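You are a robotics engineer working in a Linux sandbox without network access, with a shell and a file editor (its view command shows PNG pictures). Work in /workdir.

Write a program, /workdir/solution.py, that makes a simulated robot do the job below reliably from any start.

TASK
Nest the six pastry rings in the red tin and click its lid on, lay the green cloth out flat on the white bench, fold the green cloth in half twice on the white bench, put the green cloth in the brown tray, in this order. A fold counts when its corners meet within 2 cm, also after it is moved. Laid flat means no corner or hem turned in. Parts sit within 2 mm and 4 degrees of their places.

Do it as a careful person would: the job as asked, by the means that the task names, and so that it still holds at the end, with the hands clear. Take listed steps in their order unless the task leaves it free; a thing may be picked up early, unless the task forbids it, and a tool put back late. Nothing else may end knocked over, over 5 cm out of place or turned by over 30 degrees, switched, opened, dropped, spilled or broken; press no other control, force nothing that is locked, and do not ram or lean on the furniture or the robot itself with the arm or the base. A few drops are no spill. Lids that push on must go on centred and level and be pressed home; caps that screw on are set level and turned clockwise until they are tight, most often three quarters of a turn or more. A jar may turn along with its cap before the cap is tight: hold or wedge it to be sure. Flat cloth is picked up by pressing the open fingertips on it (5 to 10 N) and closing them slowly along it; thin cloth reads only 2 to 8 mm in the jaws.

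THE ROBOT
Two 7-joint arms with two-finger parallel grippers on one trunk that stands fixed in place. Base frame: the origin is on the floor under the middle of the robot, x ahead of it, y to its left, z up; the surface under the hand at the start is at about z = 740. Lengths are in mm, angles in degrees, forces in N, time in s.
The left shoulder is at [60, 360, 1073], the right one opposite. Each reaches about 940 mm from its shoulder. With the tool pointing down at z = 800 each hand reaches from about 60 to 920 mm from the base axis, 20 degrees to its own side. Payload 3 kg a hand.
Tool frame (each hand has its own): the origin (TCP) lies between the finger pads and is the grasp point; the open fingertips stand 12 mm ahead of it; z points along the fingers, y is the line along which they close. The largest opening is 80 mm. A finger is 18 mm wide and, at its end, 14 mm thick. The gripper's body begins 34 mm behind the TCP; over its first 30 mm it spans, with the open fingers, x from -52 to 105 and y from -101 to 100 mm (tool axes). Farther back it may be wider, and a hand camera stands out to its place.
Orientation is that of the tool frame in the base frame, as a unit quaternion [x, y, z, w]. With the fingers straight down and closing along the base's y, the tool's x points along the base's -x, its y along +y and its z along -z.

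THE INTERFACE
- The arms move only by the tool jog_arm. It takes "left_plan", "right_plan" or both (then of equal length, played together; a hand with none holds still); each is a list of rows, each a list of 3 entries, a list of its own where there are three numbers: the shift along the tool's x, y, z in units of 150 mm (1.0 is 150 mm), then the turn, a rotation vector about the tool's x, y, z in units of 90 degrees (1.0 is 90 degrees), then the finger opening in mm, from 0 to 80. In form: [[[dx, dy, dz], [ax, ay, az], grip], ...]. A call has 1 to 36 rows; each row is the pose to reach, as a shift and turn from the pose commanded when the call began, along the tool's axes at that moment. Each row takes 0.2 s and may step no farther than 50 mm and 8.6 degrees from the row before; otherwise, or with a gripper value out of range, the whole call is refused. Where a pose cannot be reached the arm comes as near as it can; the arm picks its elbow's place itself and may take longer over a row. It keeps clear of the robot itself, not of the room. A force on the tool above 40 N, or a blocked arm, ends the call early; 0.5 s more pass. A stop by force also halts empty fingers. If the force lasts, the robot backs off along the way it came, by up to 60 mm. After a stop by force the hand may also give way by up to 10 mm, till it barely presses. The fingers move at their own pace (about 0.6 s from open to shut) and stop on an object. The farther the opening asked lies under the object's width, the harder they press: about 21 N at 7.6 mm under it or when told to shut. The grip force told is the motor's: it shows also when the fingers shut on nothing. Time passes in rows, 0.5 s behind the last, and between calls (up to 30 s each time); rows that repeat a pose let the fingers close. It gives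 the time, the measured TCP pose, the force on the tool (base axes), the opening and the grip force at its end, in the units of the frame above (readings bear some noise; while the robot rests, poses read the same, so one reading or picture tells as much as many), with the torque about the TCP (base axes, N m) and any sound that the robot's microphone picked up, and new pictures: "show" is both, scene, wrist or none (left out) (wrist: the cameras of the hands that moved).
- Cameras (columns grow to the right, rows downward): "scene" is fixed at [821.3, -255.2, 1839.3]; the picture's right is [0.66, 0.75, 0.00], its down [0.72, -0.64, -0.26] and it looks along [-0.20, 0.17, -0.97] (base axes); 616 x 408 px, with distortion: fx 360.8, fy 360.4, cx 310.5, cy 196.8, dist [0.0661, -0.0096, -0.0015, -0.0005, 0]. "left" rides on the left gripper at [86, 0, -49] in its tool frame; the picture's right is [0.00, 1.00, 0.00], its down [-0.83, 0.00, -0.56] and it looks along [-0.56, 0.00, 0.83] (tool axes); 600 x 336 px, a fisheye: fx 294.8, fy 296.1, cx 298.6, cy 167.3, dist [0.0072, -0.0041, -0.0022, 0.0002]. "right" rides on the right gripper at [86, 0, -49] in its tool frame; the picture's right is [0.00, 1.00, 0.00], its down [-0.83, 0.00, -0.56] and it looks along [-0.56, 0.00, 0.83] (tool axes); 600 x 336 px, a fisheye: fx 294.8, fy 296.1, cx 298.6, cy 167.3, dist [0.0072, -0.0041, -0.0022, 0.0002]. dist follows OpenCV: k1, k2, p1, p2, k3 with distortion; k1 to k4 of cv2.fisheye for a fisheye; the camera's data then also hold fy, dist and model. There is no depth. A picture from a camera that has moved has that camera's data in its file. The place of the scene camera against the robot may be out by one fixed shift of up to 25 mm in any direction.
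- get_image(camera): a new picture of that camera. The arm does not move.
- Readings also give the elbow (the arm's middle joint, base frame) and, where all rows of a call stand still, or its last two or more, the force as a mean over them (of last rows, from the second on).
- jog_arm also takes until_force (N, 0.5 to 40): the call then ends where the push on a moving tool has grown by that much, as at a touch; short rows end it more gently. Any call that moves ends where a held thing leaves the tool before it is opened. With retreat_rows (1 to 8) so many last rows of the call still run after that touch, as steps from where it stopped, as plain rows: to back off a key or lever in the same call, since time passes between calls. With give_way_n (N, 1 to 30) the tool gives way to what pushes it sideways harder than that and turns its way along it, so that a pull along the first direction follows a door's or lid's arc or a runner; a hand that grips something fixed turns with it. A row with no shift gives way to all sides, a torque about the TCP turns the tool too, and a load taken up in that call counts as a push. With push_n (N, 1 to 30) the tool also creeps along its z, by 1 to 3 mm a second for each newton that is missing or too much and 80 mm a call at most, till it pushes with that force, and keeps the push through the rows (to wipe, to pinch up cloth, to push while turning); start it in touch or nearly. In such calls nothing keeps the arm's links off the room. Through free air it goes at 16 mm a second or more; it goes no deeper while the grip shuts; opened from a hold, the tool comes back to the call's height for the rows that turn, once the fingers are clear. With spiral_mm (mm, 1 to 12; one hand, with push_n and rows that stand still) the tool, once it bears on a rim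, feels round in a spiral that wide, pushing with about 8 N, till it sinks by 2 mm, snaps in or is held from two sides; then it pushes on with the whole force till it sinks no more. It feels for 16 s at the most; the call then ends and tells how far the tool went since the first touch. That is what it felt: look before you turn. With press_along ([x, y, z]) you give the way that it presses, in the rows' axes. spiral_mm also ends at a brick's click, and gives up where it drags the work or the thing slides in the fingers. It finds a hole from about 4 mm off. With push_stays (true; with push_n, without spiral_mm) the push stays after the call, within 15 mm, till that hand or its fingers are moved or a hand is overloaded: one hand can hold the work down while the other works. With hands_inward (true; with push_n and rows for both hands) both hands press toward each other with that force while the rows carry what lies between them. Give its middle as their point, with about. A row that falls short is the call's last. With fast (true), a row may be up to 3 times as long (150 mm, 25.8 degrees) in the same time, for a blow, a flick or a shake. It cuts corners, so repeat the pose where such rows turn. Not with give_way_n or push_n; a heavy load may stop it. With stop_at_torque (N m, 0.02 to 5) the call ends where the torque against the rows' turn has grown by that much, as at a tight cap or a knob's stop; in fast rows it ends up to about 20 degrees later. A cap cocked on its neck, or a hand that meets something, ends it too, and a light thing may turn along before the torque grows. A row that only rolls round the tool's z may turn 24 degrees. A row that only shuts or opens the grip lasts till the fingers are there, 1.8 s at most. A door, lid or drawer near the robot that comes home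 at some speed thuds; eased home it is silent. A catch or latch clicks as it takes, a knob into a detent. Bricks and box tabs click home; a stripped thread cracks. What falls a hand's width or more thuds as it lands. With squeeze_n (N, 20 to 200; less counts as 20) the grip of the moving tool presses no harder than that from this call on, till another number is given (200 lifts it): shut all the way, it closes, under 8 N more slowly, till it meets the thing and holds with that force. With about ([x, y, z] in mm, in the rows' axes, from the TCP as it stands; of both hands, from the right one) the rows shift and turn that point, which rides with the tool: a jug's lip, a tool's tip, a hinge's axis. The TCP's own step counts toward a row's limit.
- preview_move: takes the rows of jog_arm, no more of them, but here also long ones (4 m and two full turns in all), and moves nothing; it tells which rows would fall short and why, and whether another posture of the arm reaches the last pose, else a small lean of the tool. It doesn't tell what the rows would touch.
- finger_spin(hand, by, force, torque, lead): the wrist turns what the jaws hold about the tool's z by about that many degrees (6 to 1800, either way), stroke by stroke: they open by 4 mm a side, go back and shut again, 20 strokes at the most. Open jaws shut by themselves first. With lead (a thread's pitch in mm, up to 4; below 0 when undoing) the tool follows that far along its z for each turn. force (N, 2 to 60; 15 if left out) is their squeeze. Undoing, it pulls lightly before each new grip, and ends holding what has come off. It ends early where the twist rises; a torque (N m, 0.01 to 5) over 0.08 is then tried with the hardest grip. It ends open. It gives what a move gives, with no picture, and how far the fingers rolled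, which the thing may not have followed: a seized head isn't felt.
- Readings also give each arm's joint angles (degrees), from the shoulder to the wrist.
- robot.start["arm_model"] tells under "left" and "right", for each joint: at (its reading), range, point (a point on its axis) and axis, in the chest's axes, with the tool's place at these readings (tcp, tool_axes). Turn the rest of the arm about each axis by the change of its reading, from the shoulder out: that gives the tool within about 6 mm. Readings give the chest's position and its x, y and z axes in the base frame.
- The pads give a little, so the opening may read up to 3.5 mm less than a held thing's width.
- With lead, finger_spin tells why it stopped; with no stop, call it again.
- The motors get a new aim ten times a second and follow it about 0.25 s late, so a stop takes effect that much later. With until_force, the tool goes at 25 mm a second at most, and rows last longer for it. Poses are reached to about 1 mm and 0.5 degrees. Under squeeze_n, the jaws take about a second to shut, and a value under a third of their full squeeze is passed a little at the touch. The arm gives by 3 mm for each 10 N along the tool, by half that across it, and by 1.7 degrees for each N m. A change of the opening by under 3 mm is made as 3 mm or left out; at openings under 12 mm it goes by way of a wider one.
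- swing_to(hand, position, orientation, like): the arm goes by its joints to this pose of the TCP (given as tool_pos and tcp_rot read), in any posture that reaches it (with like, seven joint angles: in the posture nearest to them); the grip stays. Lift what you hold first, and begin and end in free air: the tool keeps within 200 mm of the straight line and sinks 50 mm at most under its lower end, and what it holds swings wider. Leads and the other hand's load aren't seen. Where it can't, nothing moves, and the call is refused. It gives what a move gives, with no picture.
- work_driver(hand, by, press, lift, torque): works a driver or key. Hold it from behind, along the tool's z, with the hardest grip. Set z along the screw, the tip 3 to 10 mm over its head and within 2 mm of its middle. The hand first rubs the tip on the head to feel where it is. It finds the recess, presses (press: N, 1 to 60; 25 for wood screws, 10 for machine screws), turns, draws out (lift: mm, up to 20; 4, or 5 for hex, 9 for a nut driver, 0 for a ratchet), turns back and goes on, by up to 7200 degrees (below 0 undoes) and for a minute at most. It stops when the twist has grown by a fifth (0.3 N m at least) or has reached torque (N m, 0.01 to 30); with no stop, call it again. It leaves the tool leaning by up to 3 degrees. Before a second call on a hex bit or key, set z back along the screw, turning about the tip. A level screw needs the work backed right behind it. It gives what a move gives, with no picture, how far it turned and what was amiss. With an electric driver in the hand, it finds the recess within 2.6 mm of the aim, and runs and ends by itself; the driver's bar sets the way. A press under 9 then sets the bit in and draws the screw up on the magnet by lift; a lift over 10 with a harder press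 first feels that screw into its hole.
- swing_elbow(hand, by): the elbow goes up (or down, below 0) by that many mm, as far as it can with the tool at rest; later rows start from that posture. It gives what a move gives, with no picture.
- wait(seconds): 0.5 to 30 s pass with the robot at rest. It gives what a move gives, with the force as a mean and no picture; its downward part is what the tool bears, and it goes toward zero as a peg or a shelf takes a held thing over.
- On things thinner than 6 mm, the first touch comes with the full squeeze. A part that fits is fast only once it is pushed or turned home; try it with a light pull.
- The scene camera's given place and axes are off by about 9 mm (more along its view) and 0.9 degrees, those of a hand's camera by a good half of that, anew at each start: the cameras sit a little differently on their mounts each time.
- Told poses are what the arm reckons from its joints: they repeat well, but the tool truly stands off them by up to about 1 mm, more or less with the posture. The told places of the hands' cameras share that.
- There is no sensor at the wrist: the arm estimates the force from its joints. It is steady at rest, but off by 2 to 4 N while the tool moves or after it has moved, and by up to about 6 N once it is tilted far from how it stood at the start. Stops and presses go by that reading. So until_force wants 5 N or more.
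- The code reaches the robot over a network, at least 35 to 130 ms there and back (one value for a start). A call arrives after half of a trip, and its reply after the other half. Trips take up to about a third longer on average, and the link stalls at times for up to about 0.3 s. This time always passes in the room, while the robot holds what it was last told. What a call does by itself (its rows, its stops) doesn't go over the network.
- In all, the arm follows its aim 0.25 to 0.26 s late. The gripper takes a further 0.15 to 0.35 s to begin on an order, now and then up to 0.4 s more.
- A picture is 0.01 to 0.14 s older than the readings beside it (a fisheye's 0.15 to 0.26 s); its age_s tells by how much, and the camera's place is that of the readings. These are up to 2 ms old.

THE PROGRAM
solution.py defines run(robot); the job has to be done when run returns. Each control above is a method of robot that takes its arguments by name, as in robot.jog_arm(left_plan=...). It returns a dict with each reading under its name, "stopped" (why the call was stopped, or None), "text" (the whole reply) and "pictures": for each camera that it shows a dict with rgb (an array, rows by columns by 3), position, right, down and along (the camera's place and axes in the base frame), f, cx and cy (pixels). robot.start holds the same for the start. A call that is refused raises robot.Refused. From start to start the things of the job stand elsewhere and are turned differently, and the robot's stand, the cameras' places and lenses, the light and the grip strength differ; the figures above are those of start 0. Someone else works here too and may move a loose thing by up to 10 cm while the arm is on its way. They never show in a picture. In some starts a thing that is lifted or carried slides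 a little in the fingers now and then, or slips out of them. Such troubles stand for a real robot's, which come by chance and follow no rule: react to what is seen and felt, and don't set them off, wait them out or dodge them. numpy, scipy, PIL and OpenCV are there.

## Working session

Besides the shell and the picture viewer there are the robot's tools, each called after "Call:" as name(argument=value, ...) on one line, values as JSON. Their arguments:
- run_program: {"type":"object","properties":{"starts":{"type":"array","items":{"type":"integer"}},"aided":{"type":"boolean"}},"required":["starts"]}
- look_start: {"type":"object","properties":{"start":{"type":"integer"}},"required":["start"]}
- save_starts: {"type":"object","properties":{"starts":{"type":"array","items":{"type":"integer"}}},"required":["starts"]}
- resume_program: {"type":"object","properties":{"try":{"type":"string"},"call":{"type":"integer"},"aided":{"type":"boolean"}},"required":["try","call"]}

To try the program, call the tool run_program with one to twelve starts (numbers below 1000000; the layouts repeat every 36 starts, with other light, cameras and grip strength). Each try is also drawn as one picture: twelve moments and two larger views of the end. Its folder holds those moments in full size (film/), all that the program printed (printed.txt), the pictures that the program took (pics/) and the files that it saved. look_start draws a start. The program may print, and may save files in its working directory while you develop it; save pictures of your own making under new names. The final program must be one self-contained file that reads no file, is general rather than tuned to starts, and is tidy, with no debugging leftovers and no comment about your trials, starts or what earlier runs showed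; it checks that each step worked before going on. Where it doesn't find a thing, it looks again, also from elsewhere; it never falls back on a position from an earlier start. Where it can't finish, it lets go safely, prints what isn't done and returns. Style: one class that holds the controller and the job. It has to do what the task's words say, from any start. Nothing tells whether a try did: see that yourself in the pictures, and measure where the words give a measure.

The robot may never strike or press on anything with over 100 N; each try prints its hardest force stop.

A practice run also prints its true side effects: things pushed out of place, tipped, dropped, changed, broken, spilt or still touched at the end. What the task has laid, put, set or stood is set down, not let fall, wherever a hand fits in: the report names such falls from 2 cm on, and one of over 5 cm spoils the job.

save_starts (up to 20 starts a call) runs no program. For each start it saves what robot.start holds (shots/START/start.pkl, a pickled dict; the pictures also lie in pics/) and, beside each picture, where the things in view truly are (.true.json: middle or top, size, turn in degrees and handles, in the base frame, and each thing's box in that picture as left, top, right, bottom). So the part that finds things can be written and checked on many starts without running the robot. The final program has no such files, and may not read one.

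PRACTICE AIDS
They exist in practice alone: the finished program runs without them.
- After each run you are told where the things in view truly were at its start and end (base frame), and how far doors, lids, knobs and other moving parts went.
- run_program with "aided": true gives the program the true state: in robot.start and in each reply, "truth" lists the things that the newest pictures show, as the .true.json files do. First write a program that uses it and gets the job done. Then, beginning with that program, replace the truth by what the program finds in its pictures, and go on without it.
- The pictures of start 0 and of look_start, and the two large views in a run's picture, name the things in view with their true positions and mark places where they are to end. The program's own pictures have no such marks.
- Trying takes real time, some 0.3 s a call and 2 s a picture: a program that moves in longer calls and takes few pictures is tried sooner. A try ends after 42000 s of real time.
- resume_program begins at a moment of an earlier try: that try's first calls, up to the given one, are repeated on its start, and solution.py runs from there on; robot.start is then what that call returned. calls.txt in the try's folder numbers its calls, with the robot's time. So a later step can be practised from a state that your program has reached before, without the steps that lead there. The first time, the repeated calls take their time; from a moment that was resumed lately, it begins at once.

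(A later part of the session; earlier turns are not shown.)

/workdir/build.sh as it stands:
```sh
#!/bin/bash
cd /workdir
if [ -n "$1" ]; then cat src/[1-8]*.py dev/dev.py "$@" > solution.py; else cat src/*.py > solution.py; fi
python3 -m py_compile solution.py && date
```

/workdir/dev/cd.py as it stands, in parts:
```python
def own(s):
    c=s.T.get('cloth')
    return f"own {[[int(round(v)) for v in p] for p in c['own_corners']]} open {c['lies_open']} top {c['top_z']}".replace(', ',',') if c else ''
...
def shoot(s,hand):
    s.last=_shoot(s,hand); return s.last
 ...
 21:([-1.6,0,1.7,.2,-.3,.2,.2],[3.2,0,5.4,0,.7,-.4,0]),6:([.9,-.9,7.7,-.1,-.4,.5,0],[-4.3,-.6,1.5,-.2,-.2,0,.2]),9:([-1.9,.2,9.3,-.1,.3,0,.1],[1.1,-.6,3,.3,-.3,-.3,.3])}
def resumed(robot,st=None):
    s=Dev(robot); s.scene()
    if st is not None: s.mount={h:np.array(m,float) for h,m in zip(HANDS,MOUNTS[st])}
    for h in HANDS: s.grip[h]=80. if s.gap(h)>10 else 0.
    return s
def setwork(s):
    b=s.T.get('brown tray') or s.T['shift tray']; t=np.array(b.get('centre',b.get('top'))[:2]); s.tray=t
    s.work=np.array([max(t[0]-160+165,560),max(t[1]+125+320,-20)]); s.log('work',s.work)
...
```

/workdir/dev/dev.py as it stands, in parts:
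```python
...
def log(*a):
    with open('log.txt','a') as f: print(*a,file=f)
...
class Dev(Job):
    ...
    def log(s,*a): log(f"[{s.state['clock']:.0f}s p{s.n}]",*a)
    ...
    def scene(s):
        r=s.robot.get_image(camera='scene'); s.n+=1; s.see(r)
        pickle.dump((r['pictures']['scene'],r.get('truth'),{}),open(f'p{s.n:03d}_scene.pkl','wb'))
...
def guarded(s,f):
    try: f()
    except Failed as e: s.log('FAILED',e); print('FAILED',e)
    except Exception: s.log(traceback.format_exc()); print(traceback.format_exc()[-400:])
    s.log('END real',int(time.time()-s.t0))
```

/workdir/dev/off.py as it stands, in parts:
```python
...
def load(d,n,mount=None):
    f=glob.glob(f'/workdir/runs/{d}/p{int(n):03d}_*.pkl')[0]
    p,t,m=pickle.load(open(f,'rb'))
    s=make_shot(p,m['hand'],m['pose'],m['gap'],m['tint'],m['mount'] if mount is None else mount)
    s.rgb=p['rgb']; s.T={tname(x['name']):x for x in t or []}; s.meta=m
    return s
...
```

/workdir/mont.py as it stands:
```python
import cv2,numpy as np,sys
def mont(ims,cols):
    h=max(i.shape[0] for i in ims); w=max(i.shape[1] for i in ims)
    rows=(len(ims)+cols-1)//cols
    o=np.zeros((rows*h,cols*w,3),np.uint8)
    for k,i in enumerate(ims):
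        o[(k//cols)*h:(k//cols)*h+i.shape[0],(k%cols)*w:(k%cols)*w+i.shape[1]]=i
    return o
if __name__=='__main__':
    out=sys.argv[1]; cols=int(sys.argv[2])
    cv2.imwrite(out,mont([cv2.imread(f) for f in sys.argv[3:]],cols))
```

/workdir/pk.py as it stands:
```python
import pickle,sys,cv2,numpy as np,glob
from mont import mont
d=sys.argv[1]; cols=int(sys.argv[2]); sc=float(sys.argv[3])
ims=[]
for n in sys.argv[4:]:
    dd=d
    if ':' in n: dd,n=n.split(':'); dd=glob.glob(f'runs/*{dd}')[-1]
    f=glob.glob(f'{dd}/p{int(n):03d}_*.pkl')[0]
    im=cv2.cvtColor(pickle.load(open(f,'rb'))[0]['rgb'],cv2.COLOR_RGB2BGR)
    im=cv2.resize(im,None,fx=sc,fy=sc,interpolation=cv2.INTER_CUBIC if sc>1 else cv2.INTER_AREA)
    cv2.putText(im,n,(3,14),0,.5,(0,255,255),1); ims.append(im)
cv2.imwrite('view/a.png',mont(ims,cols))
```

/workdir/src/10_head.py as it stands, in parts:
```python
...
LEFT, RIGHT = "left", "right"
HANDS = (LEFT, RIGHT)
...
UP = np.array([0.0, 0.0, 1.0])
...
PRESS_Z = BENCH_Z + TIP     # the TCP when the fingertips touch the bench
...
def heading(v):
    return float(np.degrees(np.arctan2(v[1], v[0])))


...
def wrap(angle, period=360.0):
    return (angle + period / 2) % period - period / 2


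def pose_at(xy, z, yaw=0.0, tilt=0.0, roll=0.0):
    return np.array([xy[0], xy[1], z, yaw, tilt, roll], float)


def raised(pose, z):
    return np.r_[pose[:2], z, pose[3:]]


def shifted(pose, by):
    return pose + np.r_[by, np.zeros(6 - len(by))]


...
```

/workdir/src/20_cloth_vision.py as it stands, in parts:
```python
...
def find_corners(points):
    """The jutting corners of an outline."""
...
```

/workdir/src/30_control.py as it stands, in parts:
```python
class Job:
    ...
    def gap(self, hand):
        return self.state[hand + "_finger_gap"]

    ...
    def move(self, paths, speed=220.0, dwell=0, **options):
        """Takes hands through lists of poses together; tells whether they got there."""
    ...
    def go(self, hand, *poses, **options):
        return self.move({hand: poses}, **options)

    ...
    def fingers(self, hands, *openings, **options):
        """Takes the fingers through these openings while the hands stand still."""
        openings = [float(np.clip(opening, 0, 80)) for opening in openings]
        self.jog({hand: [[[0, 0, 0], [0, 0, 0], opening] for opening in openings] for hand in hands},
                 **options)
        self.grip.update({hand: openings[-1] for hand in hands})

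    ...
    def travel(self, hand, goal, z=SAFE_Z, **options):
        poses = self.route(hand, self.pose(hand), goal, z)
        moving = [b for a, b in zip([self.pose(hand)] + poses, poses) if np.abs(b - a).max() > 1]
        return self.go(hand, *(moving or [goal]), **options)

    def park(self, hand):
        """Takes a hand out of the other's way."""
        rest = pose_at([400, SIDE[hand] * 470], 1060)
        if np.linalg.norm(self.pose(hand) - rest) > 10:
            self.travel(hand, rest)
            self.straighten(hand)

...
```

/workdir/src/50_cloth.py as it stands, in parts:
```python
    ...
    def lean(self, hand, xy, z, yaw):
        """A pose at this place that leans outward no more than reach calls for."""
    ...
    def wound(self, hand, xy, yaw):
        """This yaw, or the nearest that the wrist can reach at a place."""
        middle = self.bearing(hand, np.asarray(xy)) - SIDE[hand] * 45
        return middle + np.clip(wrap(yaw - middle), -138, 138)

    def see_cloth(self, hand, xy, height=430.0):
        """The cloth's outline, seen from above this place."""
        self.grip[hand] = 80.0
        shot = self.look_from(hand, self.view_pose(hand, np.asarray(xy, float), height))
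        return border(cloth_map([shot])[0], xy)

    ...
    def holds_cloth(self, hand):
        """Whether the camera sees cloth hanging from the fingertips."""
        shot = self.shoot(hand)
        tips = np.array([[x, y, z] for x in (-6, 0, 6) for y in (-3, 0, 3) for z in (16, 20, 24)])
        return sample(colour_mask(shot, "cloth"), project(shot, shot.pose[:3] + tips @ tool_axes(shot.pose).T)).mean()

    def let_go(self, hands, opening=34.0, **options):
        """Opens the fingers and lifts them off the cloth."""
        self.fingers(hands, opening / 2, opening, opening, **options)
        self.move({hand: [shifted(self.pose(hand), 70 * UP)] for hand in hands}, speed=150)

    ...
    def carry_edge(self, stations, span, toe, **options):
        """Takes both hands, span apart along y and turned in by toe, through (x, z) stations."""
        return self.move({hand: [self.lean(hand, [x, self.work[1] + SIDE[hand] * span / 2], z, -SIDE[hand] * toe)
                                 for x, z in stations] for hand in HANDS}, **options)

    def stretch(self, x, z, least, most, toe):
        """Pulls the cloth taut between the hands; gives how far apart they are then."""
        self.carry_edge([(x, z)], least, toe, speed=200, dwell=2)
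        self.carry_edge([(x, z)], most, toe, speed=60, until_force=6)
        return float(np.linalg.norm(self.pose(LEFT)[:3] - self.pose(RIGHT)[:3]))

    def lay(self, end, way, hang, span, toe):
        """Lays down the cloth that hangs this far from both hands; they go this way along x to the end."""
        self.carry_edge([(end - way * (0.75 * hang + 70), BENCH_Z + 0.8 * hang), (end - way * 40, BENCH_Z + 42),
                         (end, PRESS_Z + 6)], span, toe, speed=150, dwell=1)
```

View /workdir/view/a.png

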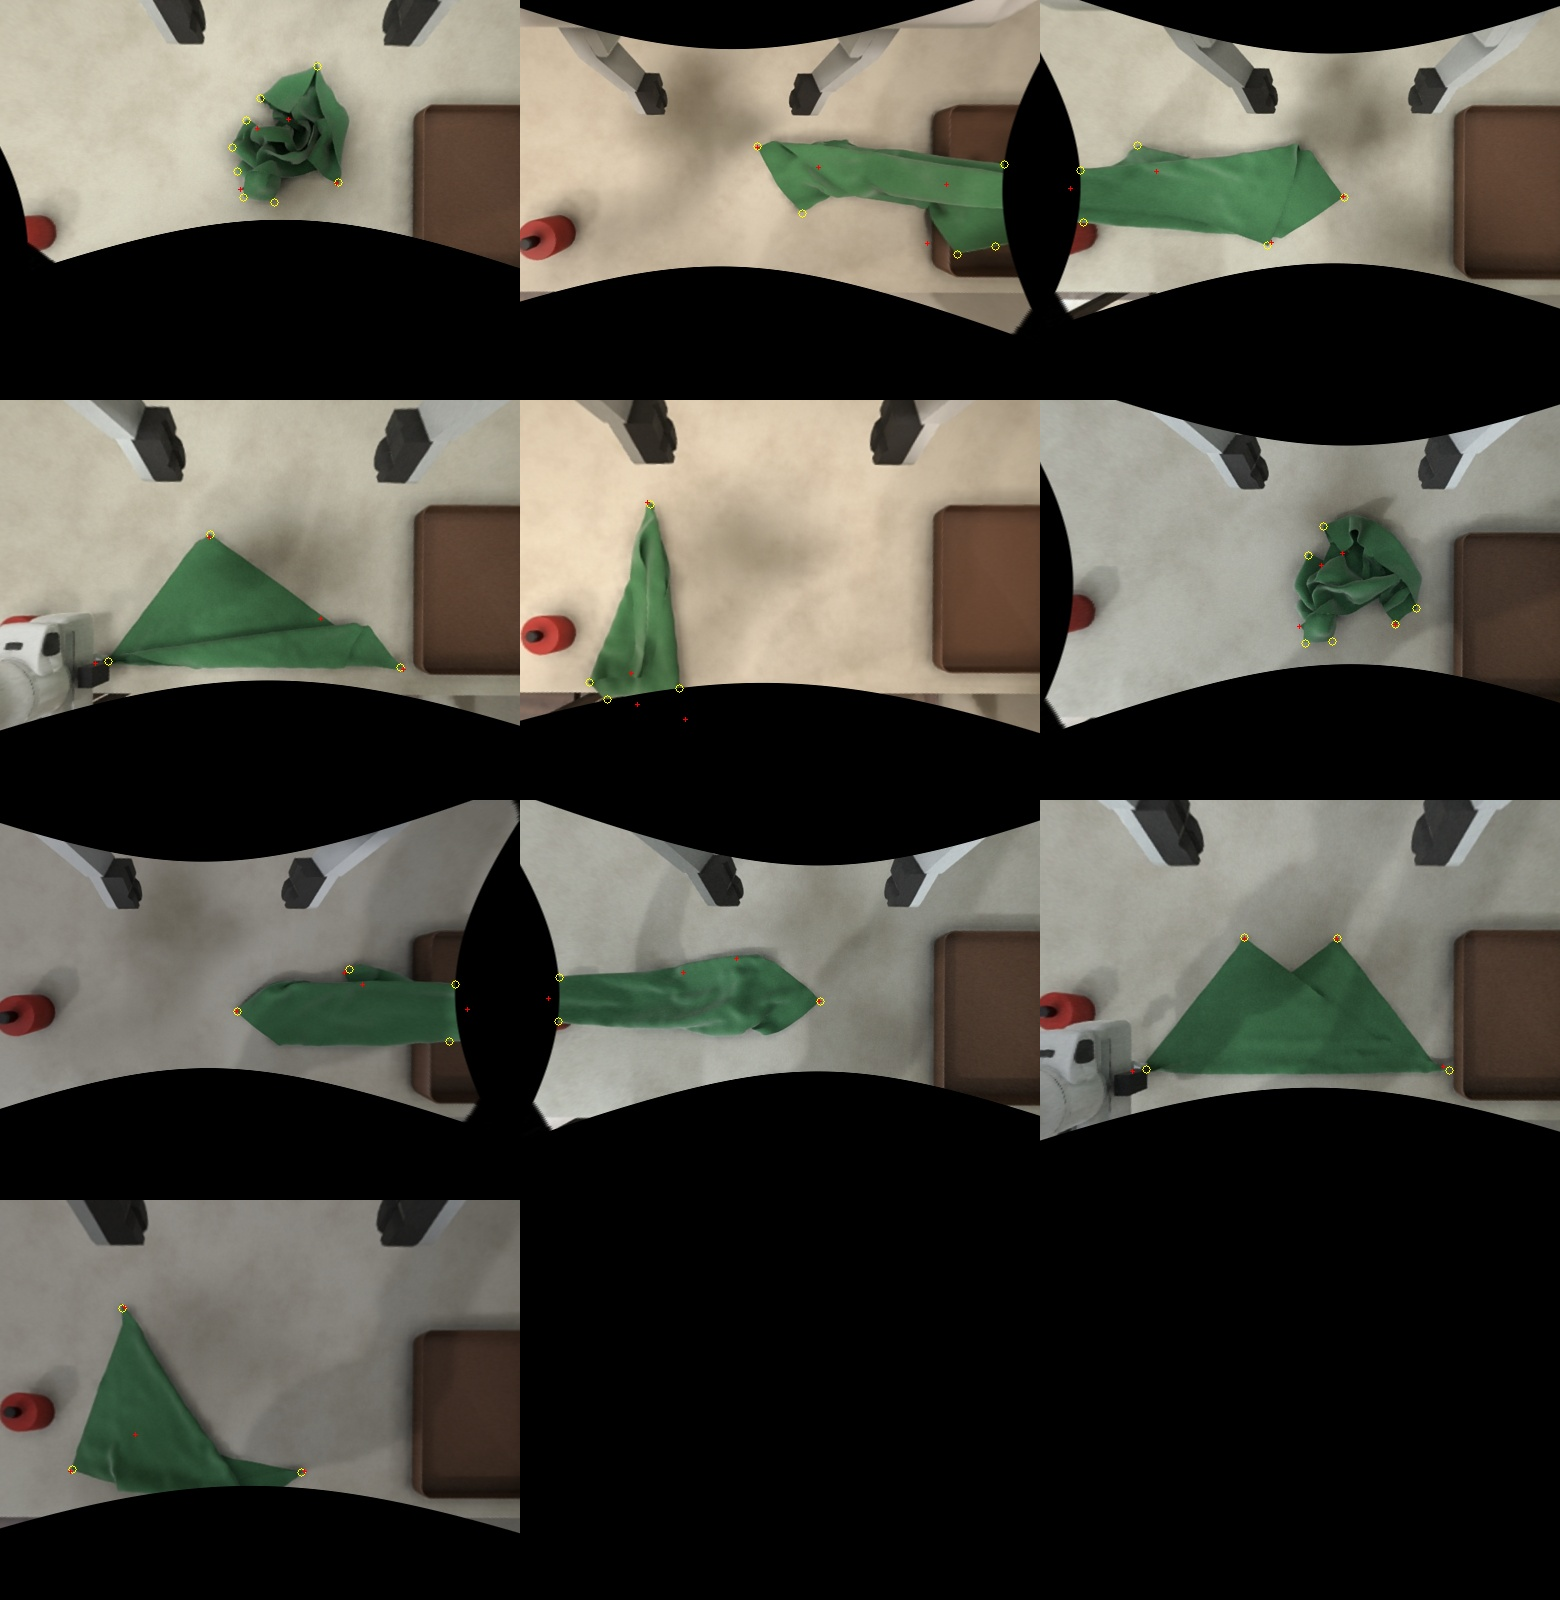

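```bash
cd /workdir && grep -n -A40 "RINGS DONE" runs/014_start27/log.txt | cut -c1-260; grep MOUNT runs/014_start*/log.txt; tail -45 runs/014_start27/calls.txt | cut -c1-150; cat shots/27/*left*.true.json | head -60 | tr -d ' \n' | cut -c1-100; python3 -c "
import json,glob
for f in glob.glob('/workdir/shots/27/*.true.json')+glob.glob('/workdir/shots/27/pics/*.true.json'):
    for t in json.load(open(f)):
        if 'cloth' in t['name']: print(t)
"
```

```text
5:[297s p45] RINGS DONE
6-[302s p45] gaps empty [[0.0, 0.0, 0.0], [0.0, 0.0, 0.0]]
7-[307s p46] see_cloth right area 40 (467,-44 a107 b5 r1) (500,-170 a87 b3 r2) (532,-212 a136 b3 r1) (698,-28 a94 b3 r1) (638,4 a109 b3 r7) (464,10 a93 b2 r3)
8-      own [[497,20,741],[618,-23,741],[642,-65,760],[501,-171,742]] open 0.22 top 808.0
9-[321s p46] pinch right [483.8  -5.3 755.2 -39.4  -0.2  -0.2] gap 2.0
10-[327s p47] holds_cloth right 0.82 gap 2.0
11-[332s p47] trail right gap 2.0
12-[335s p48] see_cloth left area 53 (468,-360 a115 b2 r1) (581,-370 a97 b1 r1) (612,-160 a104 b7 r6) (527,64 a80 b5 r1)
13-      own [[531,-396,833],[605,-150,741],[526,67,748],[581,-186,744]] open 0.27 top 944.0
14-[348s p48] pinch left [527.6  37.4 754.2 -89.1  -0.1   0.1] gap 2.6
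15-[361s p49] holds_cloth left 0.67 gap 2.6
16-[365s p49] trail left gap 2.6
17-[369s p50] see_cloth right area 61 (547,-62 a87 b4 r1) (595,461 a97 b1 r1) (507,464 a94 b4 r1)
18-      own [[547,-59,743],[633,107,741],[552,483,927],[605,212,743]] open 0.31 top 927.0
19-[383s p50] pinch right [549.2 -34.7 753.8  87.2   0.    0.2] gap 2.9
20-[390s p50] stretch 599 gaps 2.6 2.9 F [-1.1, -3.1, -0.1] [0.3, 2.6, -0.4]
21-[394s p51] gaps held [[2.6, 2.6, 2.6], [2.9, 2.9, 2.9]]
22-[405s p52] see_cloth right area 101 (408,-279 a37 b4 r2) (672,-54 a93 b3 r0) (675,131 a88 b3 r1) (411,326 a60 b9 r3)
23-      own [[417,-267,759],[673,-54,741],[406,354,757],[673,131,749]] open 0.59 top 759.0
24-[420s p52] pinch right [646.3 -50.2 754.3 174.3  -0.   -0.3] gap 1.1
25-[428s p52] stretch 500 gaps 2.4 0.7 F [-0.7, 0.8, -1.0] [0.8, 0.8, -0.2]
26-[428s p54] holds_cloth left 0.85 gap 2.4
27-[428s p55] holds_cloth right 0.00 gap 0.7
28-[446s p56] see_cloth left area 67 (405,-63 a43 b9 r1) (733,295 a39 b8 r2) (410,395 a96 b2 r1)
29-      own [[407,-70,753],[481,268,741],[735,290,756],[407,398,741]] open 0.44 top 771.0
30-[446s p57] END real 1298
runs/014_start11/log.txt:[320s p49] MOUNT {'left': [0.93, 1.96, -12.39, -0.07, 0.4, -0.62, 0.09], 'right': [4.05, 3.38, 0.16, -0.43, 0.86, 0.04, 0.12]}
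runs/014_start19/log.txt:[319s p50] MOUNT {'left': [0.94, -3.04, 1.46, 0.13, 0.24, -0.08, 0.11], 'right': [-4.13, 1.88, 5.43, 0.37, 0.36, -0.17, 0.28]}
runs/014_start2/log.txt:[414s p68] MOUNT {'left': [0.94, 1.42, -4.87, 0.18, -0.76, 0.14, -0.06], 'right': [1.01, -2.42, 3.72, -0.47, -0.09, -0.02, 0.27]}
runs/014_start27/log.txt:[282s p44] MOUNT {'left': [4.58, -3.06, 6.69, 0.52, -0.66, 0.04, 0.32], 'right': [-2.85, -2.75, 8.06, -0.21, 0.23, -0.01, 0.33]}
runs/014_start33/log.txt:[282s p48] MOUNT {'left': [3.81, -0.4, 12.01, -0.05, -0.57, -0.23, -0.08], 'right': [-7.8, -2.71, -1.98, -0.04, 0.08, 0.73, 0.09]}
runs/014_start4/log.txt:[257s p41] MOUNT {'left': [1.63, -3.88, -7.01, -0.25, -0.36, 0.48, 0.22], 'right': [-0.1, 2.61, -6.15, -0.65, 0.22, 0.39, 0.36]}
214 332.1 s jog_arm
215 335.3 s jog_arm
216 335.4 s get_image
217 339.3 s jog_arm
218 341.6 s jog_arm
219 348.4 s jog_arm
220 350.6 s jog_arm
221 352.0 s jog_arm
222 354.0 s jog_arm
223 356.8 s jog_arm
224 361.0 s jog_arm
225 361.1 s get_image
226 365.4 s jog_arm
227 368.9 s jog_arm
228 369.0 s get_image
229 372.9 s jog_arm
230 375.2 s jog_arm
231 382.8 s jog_arm
232 385.8 s jog_arm
233 390.4 s jog_arm
234 390.6 s get_image
235 391.7 s wait
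236 392.8 s wait
237 393.9 s wait
238 398.2 s jog_arm
239 399.8 s jog_arm
240 401.0 s jog_arm
241 405.1 s jog_arm
242 405.2 s get_image
243 411.1 s jog_arm
244 413.4 s jog_arm
245 420.0 s jog_arm
246 421.2 s jog_arm
247 424.7 s jog_arm
248 427.5 s jog_arm
249 427.6 s get_image
250 427.7 s get_image
251 427.9 s get_image
252 432.8 s jog_arm
253 434.6 s jog_arm
254 436.0 s jog_arm
255 440.4 s jog_arm
256 445.7 s jog_arm
257 445.8 s get_image
258 446.0 s get_imagecat: 'shots/27/*left*.true.json': No such file or directory
Traceback (most recent call last):
  File "<string>", line 5, in <module>
    if 'cloth' in t['name']: print(t)
                  ~^^^^^^^^
TypeError: string indices must be integers, not 'str'
```

```bash
cd /workdir && ls shots/27 shots/27/pics; python3 -c "
import json,glob
for s in (27,11,0,5,12):
  for f in glob.glob(f'/workdir/shots/{s}/pics/*scene*.true.json'):
    d=json.load(open(f))
    th=d['things'] if 'things' in d else d
    for t in (th if isinstance(th,list) else th.values()):
        if isinstance(t,dict) and 'cloth' in t.get('name',''): print(t)
"; python3 - <<'E'
import pickle,glob
p,t,m=pickle.load(open(glob.glob('/workdir/runs/014_start27/p052*')[0],'rb'))
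for x in t: print(x)
E
```

```text
shots/27:
pics
start.pkl

shots/27/pics:
000_left.json
000_left.png
000_left.true.json
000_right.json
000_right.png
000_right.true.json
000_scene.json
000_scene.png
000_scene.true.json
{'name': 'green cloth', 'centre': [585.0, -75.0, 760.0], 'corners': [[698.0, -140.0, 748.0], [692.0, -30.0, 762.0], [477.0, 2.0, 773.0], [530.0, -203.0, 748.0]], 'top_z': 808.0, 'own_corners': [[497.0, 20.0, 741.0], [618.0, -23.0, 741.0], [642.0, -65.0, 760.0], [501.0, -171.0, 742.0]], 'lies_open': 0.22, 'box': [272, 183, 364, 285]}
{'name': 'green cloth', 'centre': [660.0, -33.0, 760.0], 'corners': [[805.0, -85.0, 774.0], [711.0, 48.0, 742.0], [555.0, 46.0, 762.0], [582.0, -134.0, 751.0]], 'top_z': 803.0, 'own_corners': [[571.0, 58.0, 741.0], [693.0, 24.0, 741.0], [710.0, -38.0, 774.0], [582.0, -134.0, 751.0]], 'lies_open': 0.22, 'box': [231, 232, 335, 348]}
{'name': 'green cloth', 'centre': [783.0, -54.0, 759.0], 'corners': [[860.0, -207.0, 763.0], [807.0, 58.0, 746.0], [687.0, 66.0, 760.0], [685.0, -155.0, 741.0]], 'top_z': 806.0, 'own_corners': [[732.0, 77.0, 741.0], [824.0, 4.0, 741.0], [826.0, -106.0, 766.0], [685.0, -155.0, 741.0]], 'lies_open': 0.25, 'box': [304, 187, 381, 290]}
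{'name': 'green cloth', 'centre': [550.0, -39.0, 758.0], 'corners': [[664.0, -146.0, 771.0], [563.0, 66.0, 751.0], [439.0, 34.0, 761.0], [547.0, -187.0, 766.0]], 'top_z': 805.0, 'own_corners': [[471.0, 78.0, 741.0], [584.0, 30.0, 741.0], [589.0, -35.0, 779.0], [497.0, -157.0, 754.0]], 'lies_open': 0.26, 'box': [254, 174, 363, 290]}
{'name': 'green cloth', 'centre': [697.0, -86.0, 759.0], 'corners': [[858.0, -110.0, 752.0], [656.0, 17.0, 744.0], [549.0, -58.0, 753.0], [790.0, -212.0, 752.0]], 'top_z': 808.0, 'own_corners': [[593.0, -6.0, 741.0], [703.0, -15.0, 741.0], [768.0, -100.0, 754.0], [697.0, -205.0, 741.0]], 'lies_open': 0.26, 'box': [194, 188, 301, 326]}
{'name': 'red tin', 'centre': [523.0, 465.0, 750.0], 'size': [72.0, 72.0, 20.0], 'yaw': -26.0, 'tilt': 0, 'foot_top_z': [740.0, 760.0]}
{'name': 'red tin lid', 'centre': [523.0, 465.0, 774.0], 'size': [74.0, 74.0, 49.0], 'yaw': -176.0, 'tilt': 0, 'foot_top_z': [749.0, 798.0]}
{'name': 'green cloth', 'centre': [490.0, 40.0, 742.0], 'corners': [[673.0, -54.0, 741.0], [673.0, 131.0, 749.0], [406.0, 354.0, 757.0], [409.0, -260.0, 748.0]], 'top_z': 759.0, 'own_corners': [[417.0, -267.0, 759.0], [673.0, -54.0, 741.0], [406.0, 354.0, 757.0], [673.0, 131.0, 749.0]], 'lies_open': 0.59}
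{'name': 'white bench', 'top': [660.0, -10.0, 740.0], 'size': [1220.0, 680.0], 'yaw': -90.0}
{'name': 'shift tray', 'top': [520.0, -410.0, 744.0], 'size': [244.0, 314.0], 'yaw': -90.0}
```

```bash
cd /workdir
python3 - <<'E'
import re
s=open('dev/cd.py').read()
s=s.replace("def resumed(","MOUNTS.update({27:([4.58,-3.06,6.69,.52,-.66,.04,.32],[-2.85,-2.75,8.06,-.21,.23,-.01,.33]),11:([.93,1.96,-12.39,-.07,.4,-.62,.09],[4.05,3.38,.16,-.43,.86,.04,.12])})\ndef resumed(")
open('dev/cd.py','w').write(s)
E
cat > dev/c3.py <<'E'
def F(s,h): return np.array(s.state[h+'_contact_force'])
def pin(s,h,xy,yaw,opening=34.,force=8,steps=4,settle=4,roll=0.,tilt=0.,clear=785.):
    s.grip[h]=opening
    if abs(wrap(s.wound(h,xy,yaw)-yaw))>20: yaw+=180; roll=-roll; tilt=-tilt
    pose=pose_at(xy,PRESS_Z,s.wound(h,xy,yaw),tilt,roll)
    s.travel(h,raised(pose,clear),z=max(clear,820),dwell=2); f0=F(s,h)
    s.go(h,raised(pose,PRESS_Z-6),until_force=6); a=(s.pose(h)[2],(F(s,h)-f0)[2])
    s.fingers([h],*[opening]*settle,*np.linspace(opening,0,steps+1)[1:],0,push_n=force)
    s.log(f'pin {h} op {opening} f {force} touch z {a[0]:.1f} F {a[1]:.1f}; end {s.pose(h)} F {F(s,h)-f0} gap {s.gap(h)}')
    return s.gap(h)
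def exp(s):
    setwork(s); x=s.work[0]
    for depth,opening in ((26,34),(34,46),(42,58)):
        pts=s.see_cloth(RIGHT,s.work+[0,-40]); L=s.pose(LEFT)[:2]
        cs=[c for c in find_corners(pts) if c.tip[0]>L[0]+170]
        k=min(cs,key=lambda c:c.tip[1]+c.angle)
        g=pin(s,RIGHT,k.tip+depth*k.inward,heading(k.inward),opening); s.shoot(RIGHT)
        p=s.pose(RIGHT); s.go(RIGHT,shifted(p,np.r_[25*k.inward,40]),dwell=2)
        if s.holds_cloth(RIGHT)>.3 and s.gap(RIGHT)>1.8: break
        s.go(RIGHT,shifted(p,3*UP)); s.let_go([RIGHT])
    d=np.linalg.norm(s.pose(RIGHT)[:2]-L)
    s.move({h:[shifted(s.pose(h),100*UP)] for h in HANDS})
    span=s.stretch(x-100,1140,d-50,500,135); s.scene(); s.holds_cloth(LEFT); s.holds_cloth(RIGHT)
    s.lay(x+150,1,340,span-10,135); s.scene()
    s.let_go(HANDS); s.park(RIGHT)
    s.see_cloth(LEFT,s.work+[20,0],480); s.scene()
def run(robot):
    s=resumed(robot,27); guarded(s,lambda:exp(s))
E
./build.sh dev/cd.py dev/c3.py
```

```text
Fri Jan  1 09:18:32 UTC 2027
```

Call:
resume_program(try="014_start27", call=242, aided=true)

```text
start 27: the program ran to its end; ended at 478 s after 34 calls; force stops 0; side effects: none; picture: runs/015_start27/film.png
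truly, at the start (base frame, mm): red tin middle [520.0, 266.0, 750.0], turned -20.0 degrees; purple pastry ring middle [623.0, 287.0, 755.0], turned 5.0 degrees; green pastry ring middle [376.0, 263.0, 755.0], turned -68.0 degrees; yellow pastry ring middle [446.0, 399.0, 755.0], turned -130.0 degrees; orange pastry ring middle [666.0, 416.0, 755.0], turned 42.0 degrees; pink pastry ring middle [537.0, 479.0, 755.0], turned 57.0 degrees; teal pastry ring middle [602.0, 146.0, 755.0], turned 48.0 degrees; red tin lid middle [747.0, 204.0, 764.0], turned -171.0 degrees; green cloth middle [585.0, -75.0, 760.0], its own corners [[497.0, 20.0, 741.0], [618.0, -23.0, 741.0], [642.0, -65.0, 760.0], [501.0, -171.0, 742.0]], 22% lying open; white bench top [660.0, -10.0, 740.0], turned -90.0 degrees; shift tray top [520.0, -410.0, 744.0], turned -90.0 degrees; brown tray middle [520.0, -410.0, 755.0], turned -90.0 degrees
truly, at the end (base frame, mm): red tin middle [523.0, 465.0, 750.0], turned -26.0 degrees; red tin lid middle [523.0, 465.0, 774.0], turned -176.0 degrees; green cloth middle [617.0, -29.0, 744.0], its own corners [[399.0, -248.0, 743.0], [743.0, -205.0, 741.0], [722.0, 274.0, 741.0], [650.0, -41.0, 741.0]], 51% lying open; white bench top [660.0, -10.0, 740.0], turned -90.0 degrees; shift tray top [520.0, -410.0, 744.0], turned -90.0 degrees; brown tray middle [520.0, -410.0, 755.0], turned -90.0 degrees
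```

```bash
cd /workdir; cut -c1-220 runs/015_start27/log.txt; ls runs/015_start27; python3 pk.py runs/015_start27 3 0.8 2 3 4 5 6 8 9 10
```

```text
[405s p1] work [560.  35.]
[407s p2] see_cloth right area 101 (408,-274 a36 b7 r2) (672,-54 a94 b3 r0) (675,131 a88 b3 r1) (411,326 a59 b9 r3)
      own [[417,-267,759],[673,-54,741],[406,354,757],[673,131,749]] open 0.59 top 759.0
[423s p2] pin right op 34 f 8 touch z 754.5 F 0.3; end [647.  -50.4 754.1 174.8   0.2  -0.2] F [-1.3 -0.9  8.2] gap 0.0
[424s p4] holds_cloth right 0.89 gap 0.0
[435s p5] see_cloth right area 101 (419,-273 a38 b5 r2) (675,-49 a80 b4 r1) (674,133 a88 b2 r1) (411,326 a61 b9 r3)
      own [[428,-266,760],[677,-48,741],[406,354,757],[672,132,749]] open 0.58 top 760.0
[451s p5] pin right op 46 f 8 touch z 754.1 F 2.4; end [641.8 -43.4 754.  173.    0.1  -0.4] F [-3.5 -1.3  6.9] gap 3.3
[453s p7] holds_cloth right 0.87 gap 2.0
[459s p7] stretch 438 gaps 2.6 2.0 F [-0.9, -2.8, -0.7] [0.7, 4.3, -0.1]
[459s p9] holds_cloth left 0.60 gap 2.6
[459s p10] holds_cloth right 0.96 gap 2.0
[477s p12] see_cloth left area 87 (404,-240 a60 b11 r2) (743,-203 a86 b4 r1) (721,266 a50 b8 r1)
      own [[399,-248,743],[743,-205,741],[722,274,741],[650,-41,741]] open 0.51 top 760.0
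[477s p13] END real 285
calls.txt
film
film.png
log.txt
m002.jpg
m005.jpg
m012.jpg
p001_scene.pkl
p002_right.pkl
p003_right.pkl
p004_right.pkl
p005_right.pkl
p006_right.pkl
p007_right.pkl
p008_scene.pkl
p009_left.pkl
p010_right.pkl
p011_scene.pkl
p012_left.pkl
p013_scene.pkl
pics
printed.txt
solution.py
```

View /workdir/view/a.png

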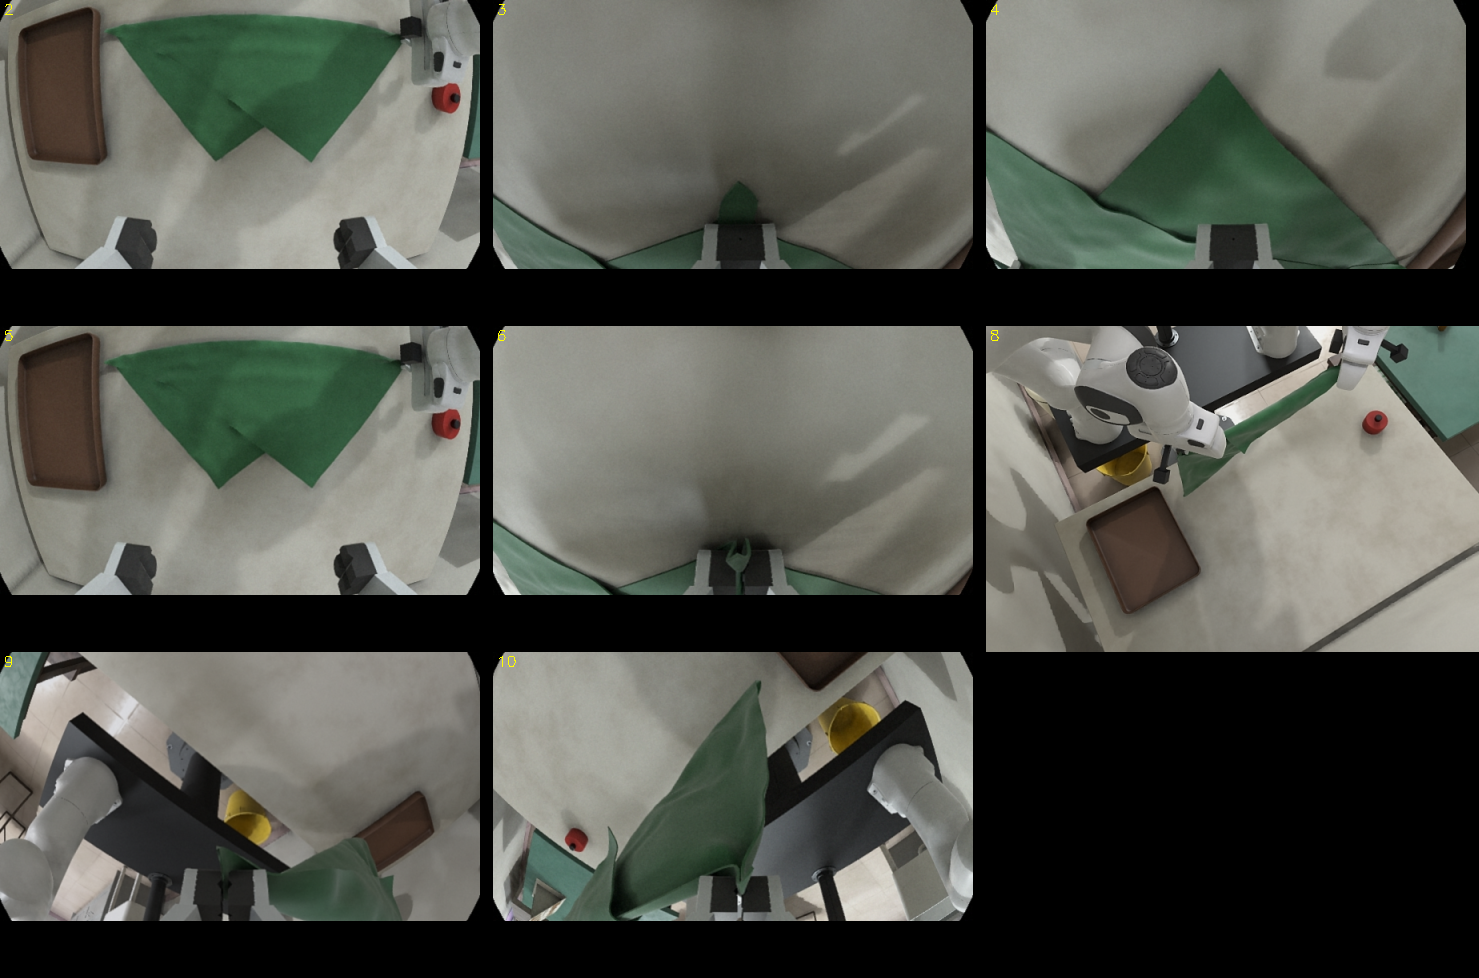

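```bash
cd /workdir && python3 - <<'E'
import cv2,pickle,numpy as np
from mont import mont
d='runs/015_start27/'
def sc(n,box): 
    im=pickle.load(open(d+f'p{n:03d}_scene.pkl','rb'))[0]['rgb'][...,::-1]
    return cv2.resize(np.ascontiguousarray(im[box[1]:box[3],box[0]:box[2]]),None,fx=1.4,fy=1.4,interpolation=cv2.INTER_CUBIC)
cv2.imwrite('view/a.png',mont([sc(8,(180,0,540,285)),sc(11,(180,60,540,345)),cv2.imread(d+'m012.jpg')],3))
for n in (8,11):
    t=pickle.load(open(d+f'p{n:03d}_scene.pkl','rb'))[1]
    print([x for x in t if 'cloth' in x['name']])
E
```

```text
[{'name': 'green cloth', 'centre': [457.0, -23.0, 1032.0], 'corners': [[480.0, -208.0, 1141.0], [479.0, 276.0, 1136.0], [479.0, 276.0, 1136.0], [453.0, -231.0, 804.0]], 'top_z': 1141.0, 'own_corners': [[453.0, -231.0, 804.0], [480.0, -208.0, 1141.0], [479.0, 276.0, 1136.0], [501.0, -45.0, 1029.0]], 'lies_open': 0.14}]
[{'name': 'green cloth', 'centre': [617.0, -29.0, 744.0], 'corners': [[728.0, 272.0, 753.0], [728.0, 272.0, 753.0], [399.0, -249.0, 743.0], [729.0, -205.0, 760.0]], 'top_z': 761.0, 'own_corners': [[399.0, -249.0, 743.0], [729.0, -205.0, 760.0], [728.0, 272.0, 753.0], [650.0, -42.0, 741.0]], 'lies_open': 0.5}]
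```

View /workdir/view/a.png

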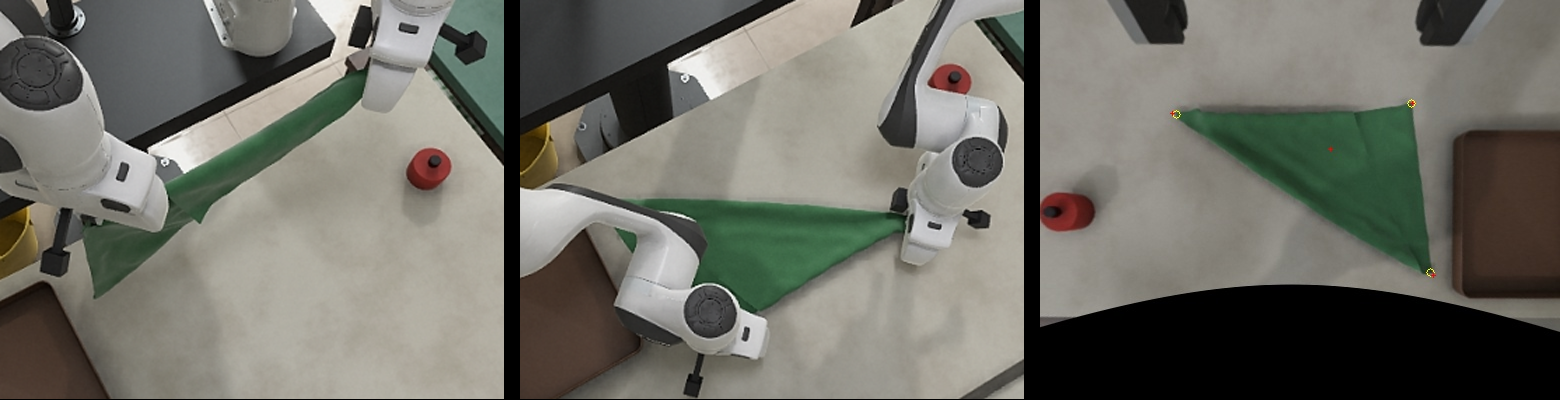

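```bash
cd /workdir
cat > dev/c3.py <<'E'
def F(s,h): return np.array(s.state[h+'_contact_force'])
def pin(s,h,xy,yaw,opening=46.,force=8,steps=4,settle=4,roll=0.,tilt=0.,clear=785.):
    s.grip[h]=opening
    if abs(wrap(s.wound(h,xy,yaw)-yaw))>20: yaw+=180; roll=-roll; tilt=-tilt
    pose=pose_at(xy,PRESS_Z,s.wound(h,xy,yaw),tilt,roll)
    s.travel(h,raised(pose,clear),z=max(clear,820),dwell=2); f0=F(s,h)
    s.go(h,raised(pose,PRESS_Z-6),until_force=6); a=(s.pose(h)[2],(F(s,h)-f0)[2])
    s.fingers([h],*[opening]*settle,*np.linspace(opening,0,steps+1)[1:],0,push_n=force)
    s.log(f'pin {h} op {opening} f {force} touch z {a[0]:.1f} F {a[1]:.1f}; end {s.pose(h)} F {F(s,h)-f0} gap {s.gap(h)}')
    return s.gap(h)
def pinc(s,h,k,depth=34,opening=46,**o): return pin(s,h,k.tip+depth*k.inward,heading(k.inward),opening,**o)
E
cat > dev/c4.py <<'E'
def exp(s):
    setwork(s); x,y=s.work
    pts=s.see_cloth(RIGHT,s.work+[0,-40]); L=s.pose(LEFT)[:2]
    cs=[c for c in find_corners(pts) if c.tip[0]>L[0]+170]
    k=min(cs,key=lambda c:c.tip[1]+c.angle)
    pinc(s,RIGHT,k)
    s.move({h:[shifted(s.pose(h),100*UP)] for h in HANDS})
    s.move({RIGHT:[s.lean(RIGHT,[x-20,y-130],1100,100),s.lean(RIGHT,[x-20,y-60],1380,100)],LEFT:[s.lean(LEFT,[x-20,y+180],880,-100),s.lean(LEFT,[x-20,y+130],1000,-100)]},dwell=4); s.scene(); s.log(own(s))
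    span=s.stretch(x-130,1130,400,500,135); s.scene(); s.log(own(s))
    s.lay(x+170,1,340,span-10,135)
    s.let_go(HANDS); s.park(RIGHT)
    pts=s.see_cloth(LEFT,s.work+[20,0],480)
    cs=sorted(find_corners(pts),key=lambda c:c.tip[0])[:2]; cs.sort(key=lambda c:-c.tip[1])
    pinc(s,LEFT,cs[0]); pinc(s,RIGHT,cs[1])
    span=np.linalg.norm(s.pose(LEFT)[:2]-s.pose(RIGHT)[:2])
    s.carry_edge([(s.pose(LEFT)[0]+30,860),(x+130,1110)],span-8,45,dwell=3); s.scene(); s.log(own(s))
    s.lay(x-130,-1,335,span-4,45); s.shoot(LEFT); s.shoot(RIGHT)
    s.let_go(HANDS,46); s.shoot(LEFT); s.shoot(RIGHT); s.park(RIGHT)
    pts=s.see_cloth(LEFT,s.work+[20,0],480)
def run(robot):
    s=resumed(robot,27); guarded(s,lambda:exp(s))
E
./build.sh dev/cd.py dev/c3.py dev/c4.py
```

```text
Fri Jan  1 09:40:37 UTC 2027
```

Call:
resume_program(try="014_start27", call=242, aided=true)

```text
start 27: the program ran to its end; ended at 497 s after 36 calls; force stops 0; side effects: none; picture: runs/016_start27/film.png
truly, at the start (base frame, mm): red tin middle [520.0, 266.0, 750.0], turned -20.0 degrees; purple pastry ring middle [623.0, 287.0, 755.0], turned 5.0 degrees; green pastry ring middle [376.0, 263.0, 755.0], turned -68.0 degrees; yellow pastry ring middle [446.0, 399.0, 755.0], turned -130.0 degrees; orange pastry ring middle [666.0, 416.0, 755.0], turned 42.0 degrees; pink pastry ring middle [537.0, 479.0, 755.0], turned 57.0 degrees; teal pastry ring middle [602.0, 146.0, 755.0], turned 48.0 degrees; red tin lid middle [747.0, 204.0, 764.0], turned -171.0 degrees; green cloth middle [585.0, -75.0, 760.0], its own corners [[497.0, 20.0, 741.0], [618.0, -23.0, 741.0], [642.0, -65.0, 760.0], [501.0, -171.0, 742.0]], 22% lying open; white bench top [660.0, -10.0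, 740.0], turned -90.0 degrees; shift tray top [520.0, -410.0, 744.0], turned -90.0 degrees; brown tray middle [520.0, -410.0, 755.0], turned -90.0 degrees
truly, at the end (base frame, mm): red tin middle [523.0, 465.0, 750.0], turned -26.0 degrees; red tin lid middle [523.0, 465.0, 774.0], turned -176.0 degrees; green cloth middle [509.0, 34.0, 746.0], its own corners [[419.0, -264.0, 745.0], [697.0, -61.0, 741.0], [415.0, 333.0, 741.0], [658.0, 121.0, 752.0]], 54% lying open; white bench top [660.0, -10.0, 740.0], turned -90.0 degrees; shift tray top [520.0, -410.0, 744.0], turned -90.0 degrees; brown tray middle [520.0, -410.0, 755.0], turned -90.0 degrees
```

```bash
cd /workdir && cat > mv.py <<'E'
import sys,glob,cv2,pickle,numpy as np
from mont import mont
# mv.py RUN cols items : N = picture, mN = map
d=sorted(glob.glob(f'runs/{sys.argv[1]}*'))[-1]; ims=[]
for n in sys.argv[3:]:
    dd=d
    if ':' in n: dd,n=n.split(':'); dd=sorted(glob.glob(f'runs/*{dd}'))[-1]
    if n[0]=='m': im=cv2.imread(f'{dd}/m{int(n[1:]):03d}.jpg')[30:340,20:520]
    else:
        f=glob.glob(f'{dd}/p{int(n):03d}_*.pkl')[0]; im=np.ascontiguousarray(pickle.load(open(f,'rb'))[0]['rgb'][...,::-1])
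        im=cv2.resize(im[10:345,120:560],(407,310)) if 'scene' in f else cv2.resize(im,(500,280),interpolation=cv2.INTER_AREA)
    im=np.ascontiguousarray(im); cv2.putText(im,n,(3,14),0,.5,(0,255,255),1); ims.append(im)
cv2.imwrite('view/a.png',mont(ims,int(sys.argv[2])))
E
cut -c1-220 runs/016_start27/log.txt
```

```text
[405s p1] work [560.  35.]
[407s p2] see_cloth right area 101 (408,-274 a36 b6 r2) (673,-54 a92 b3 r1) (676,131 a87 b3 r1) (412,326 a59 b10 r3)
      own [[417,-267,759],[673,-54,741],[406,354,757],[673,131,749]] open 0.59 top 759.0
[423s p2] pin right op 46 f 8 touch z 754.3 F 0.9; end [639.6 -48.9 754.1 175.8   0.1  -0. ] F [-2.3 -0.7  6.7] gap 2.9
[430s p3] own [[463,8,1052],[540,-56,1381],[542,194,995],[608,-31,1175]] open 0.12 top 1381.0
[435s p3] stretch 442 gaps 2.6 2.9 F [0.0, -1.4, 0.9] [0.8, 4.8, 0.4]
[435s p4] own [[419,-206,791],[453,-204,1134],[447,279,1121],[466,-36,1026]] open 0.15 top 1134.0
[453s p5] see_cloth left area 90 (420,-231 a90 b4 r3) (768,-201 a81 b3 r2) (745,270 a46 b9 r1)
      own [[418,-235,742],[768,-203,741],[747,276,741],[680,-35,741]] open 0.52 top 759.0
[464s p5] pin left op 46 f 8 touch z 753.6 F 0.8; end [ 732.5  239.   752.6 -113.3   -0.2    0. ] F [-6.1 -0.5  8.8] gap 3.3
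[478s p5] pin right op 46 f 8 touch z 754.4 F 3.6; end [ 442.9 -205.8  754.3   48.2    0.1    0. ] F [-0.8 -1.   8.8] gap 3.7
[482s p6] own [[662,-249,1097],[708,-46,843],[662,318,1109],[734,121,890]] open 0.14 top 1121.0
[497s p11] see_cloth left area 91 (422,-262 a39 b11 r3) (696,-59 a91 b2 r1) (670,117 a105 b6 r3) (421,325 a25 b0 r1)
      own [[419,-264,745],[697,-61,741],[415,333,741],[658,121,752]] open 0.54 top 765.0
[497s p11] END real 332
```

```bash
cd /workdir && python3 mv.py 016 3 3 4 m5 6 9 m11
```

```text
(no output)
```

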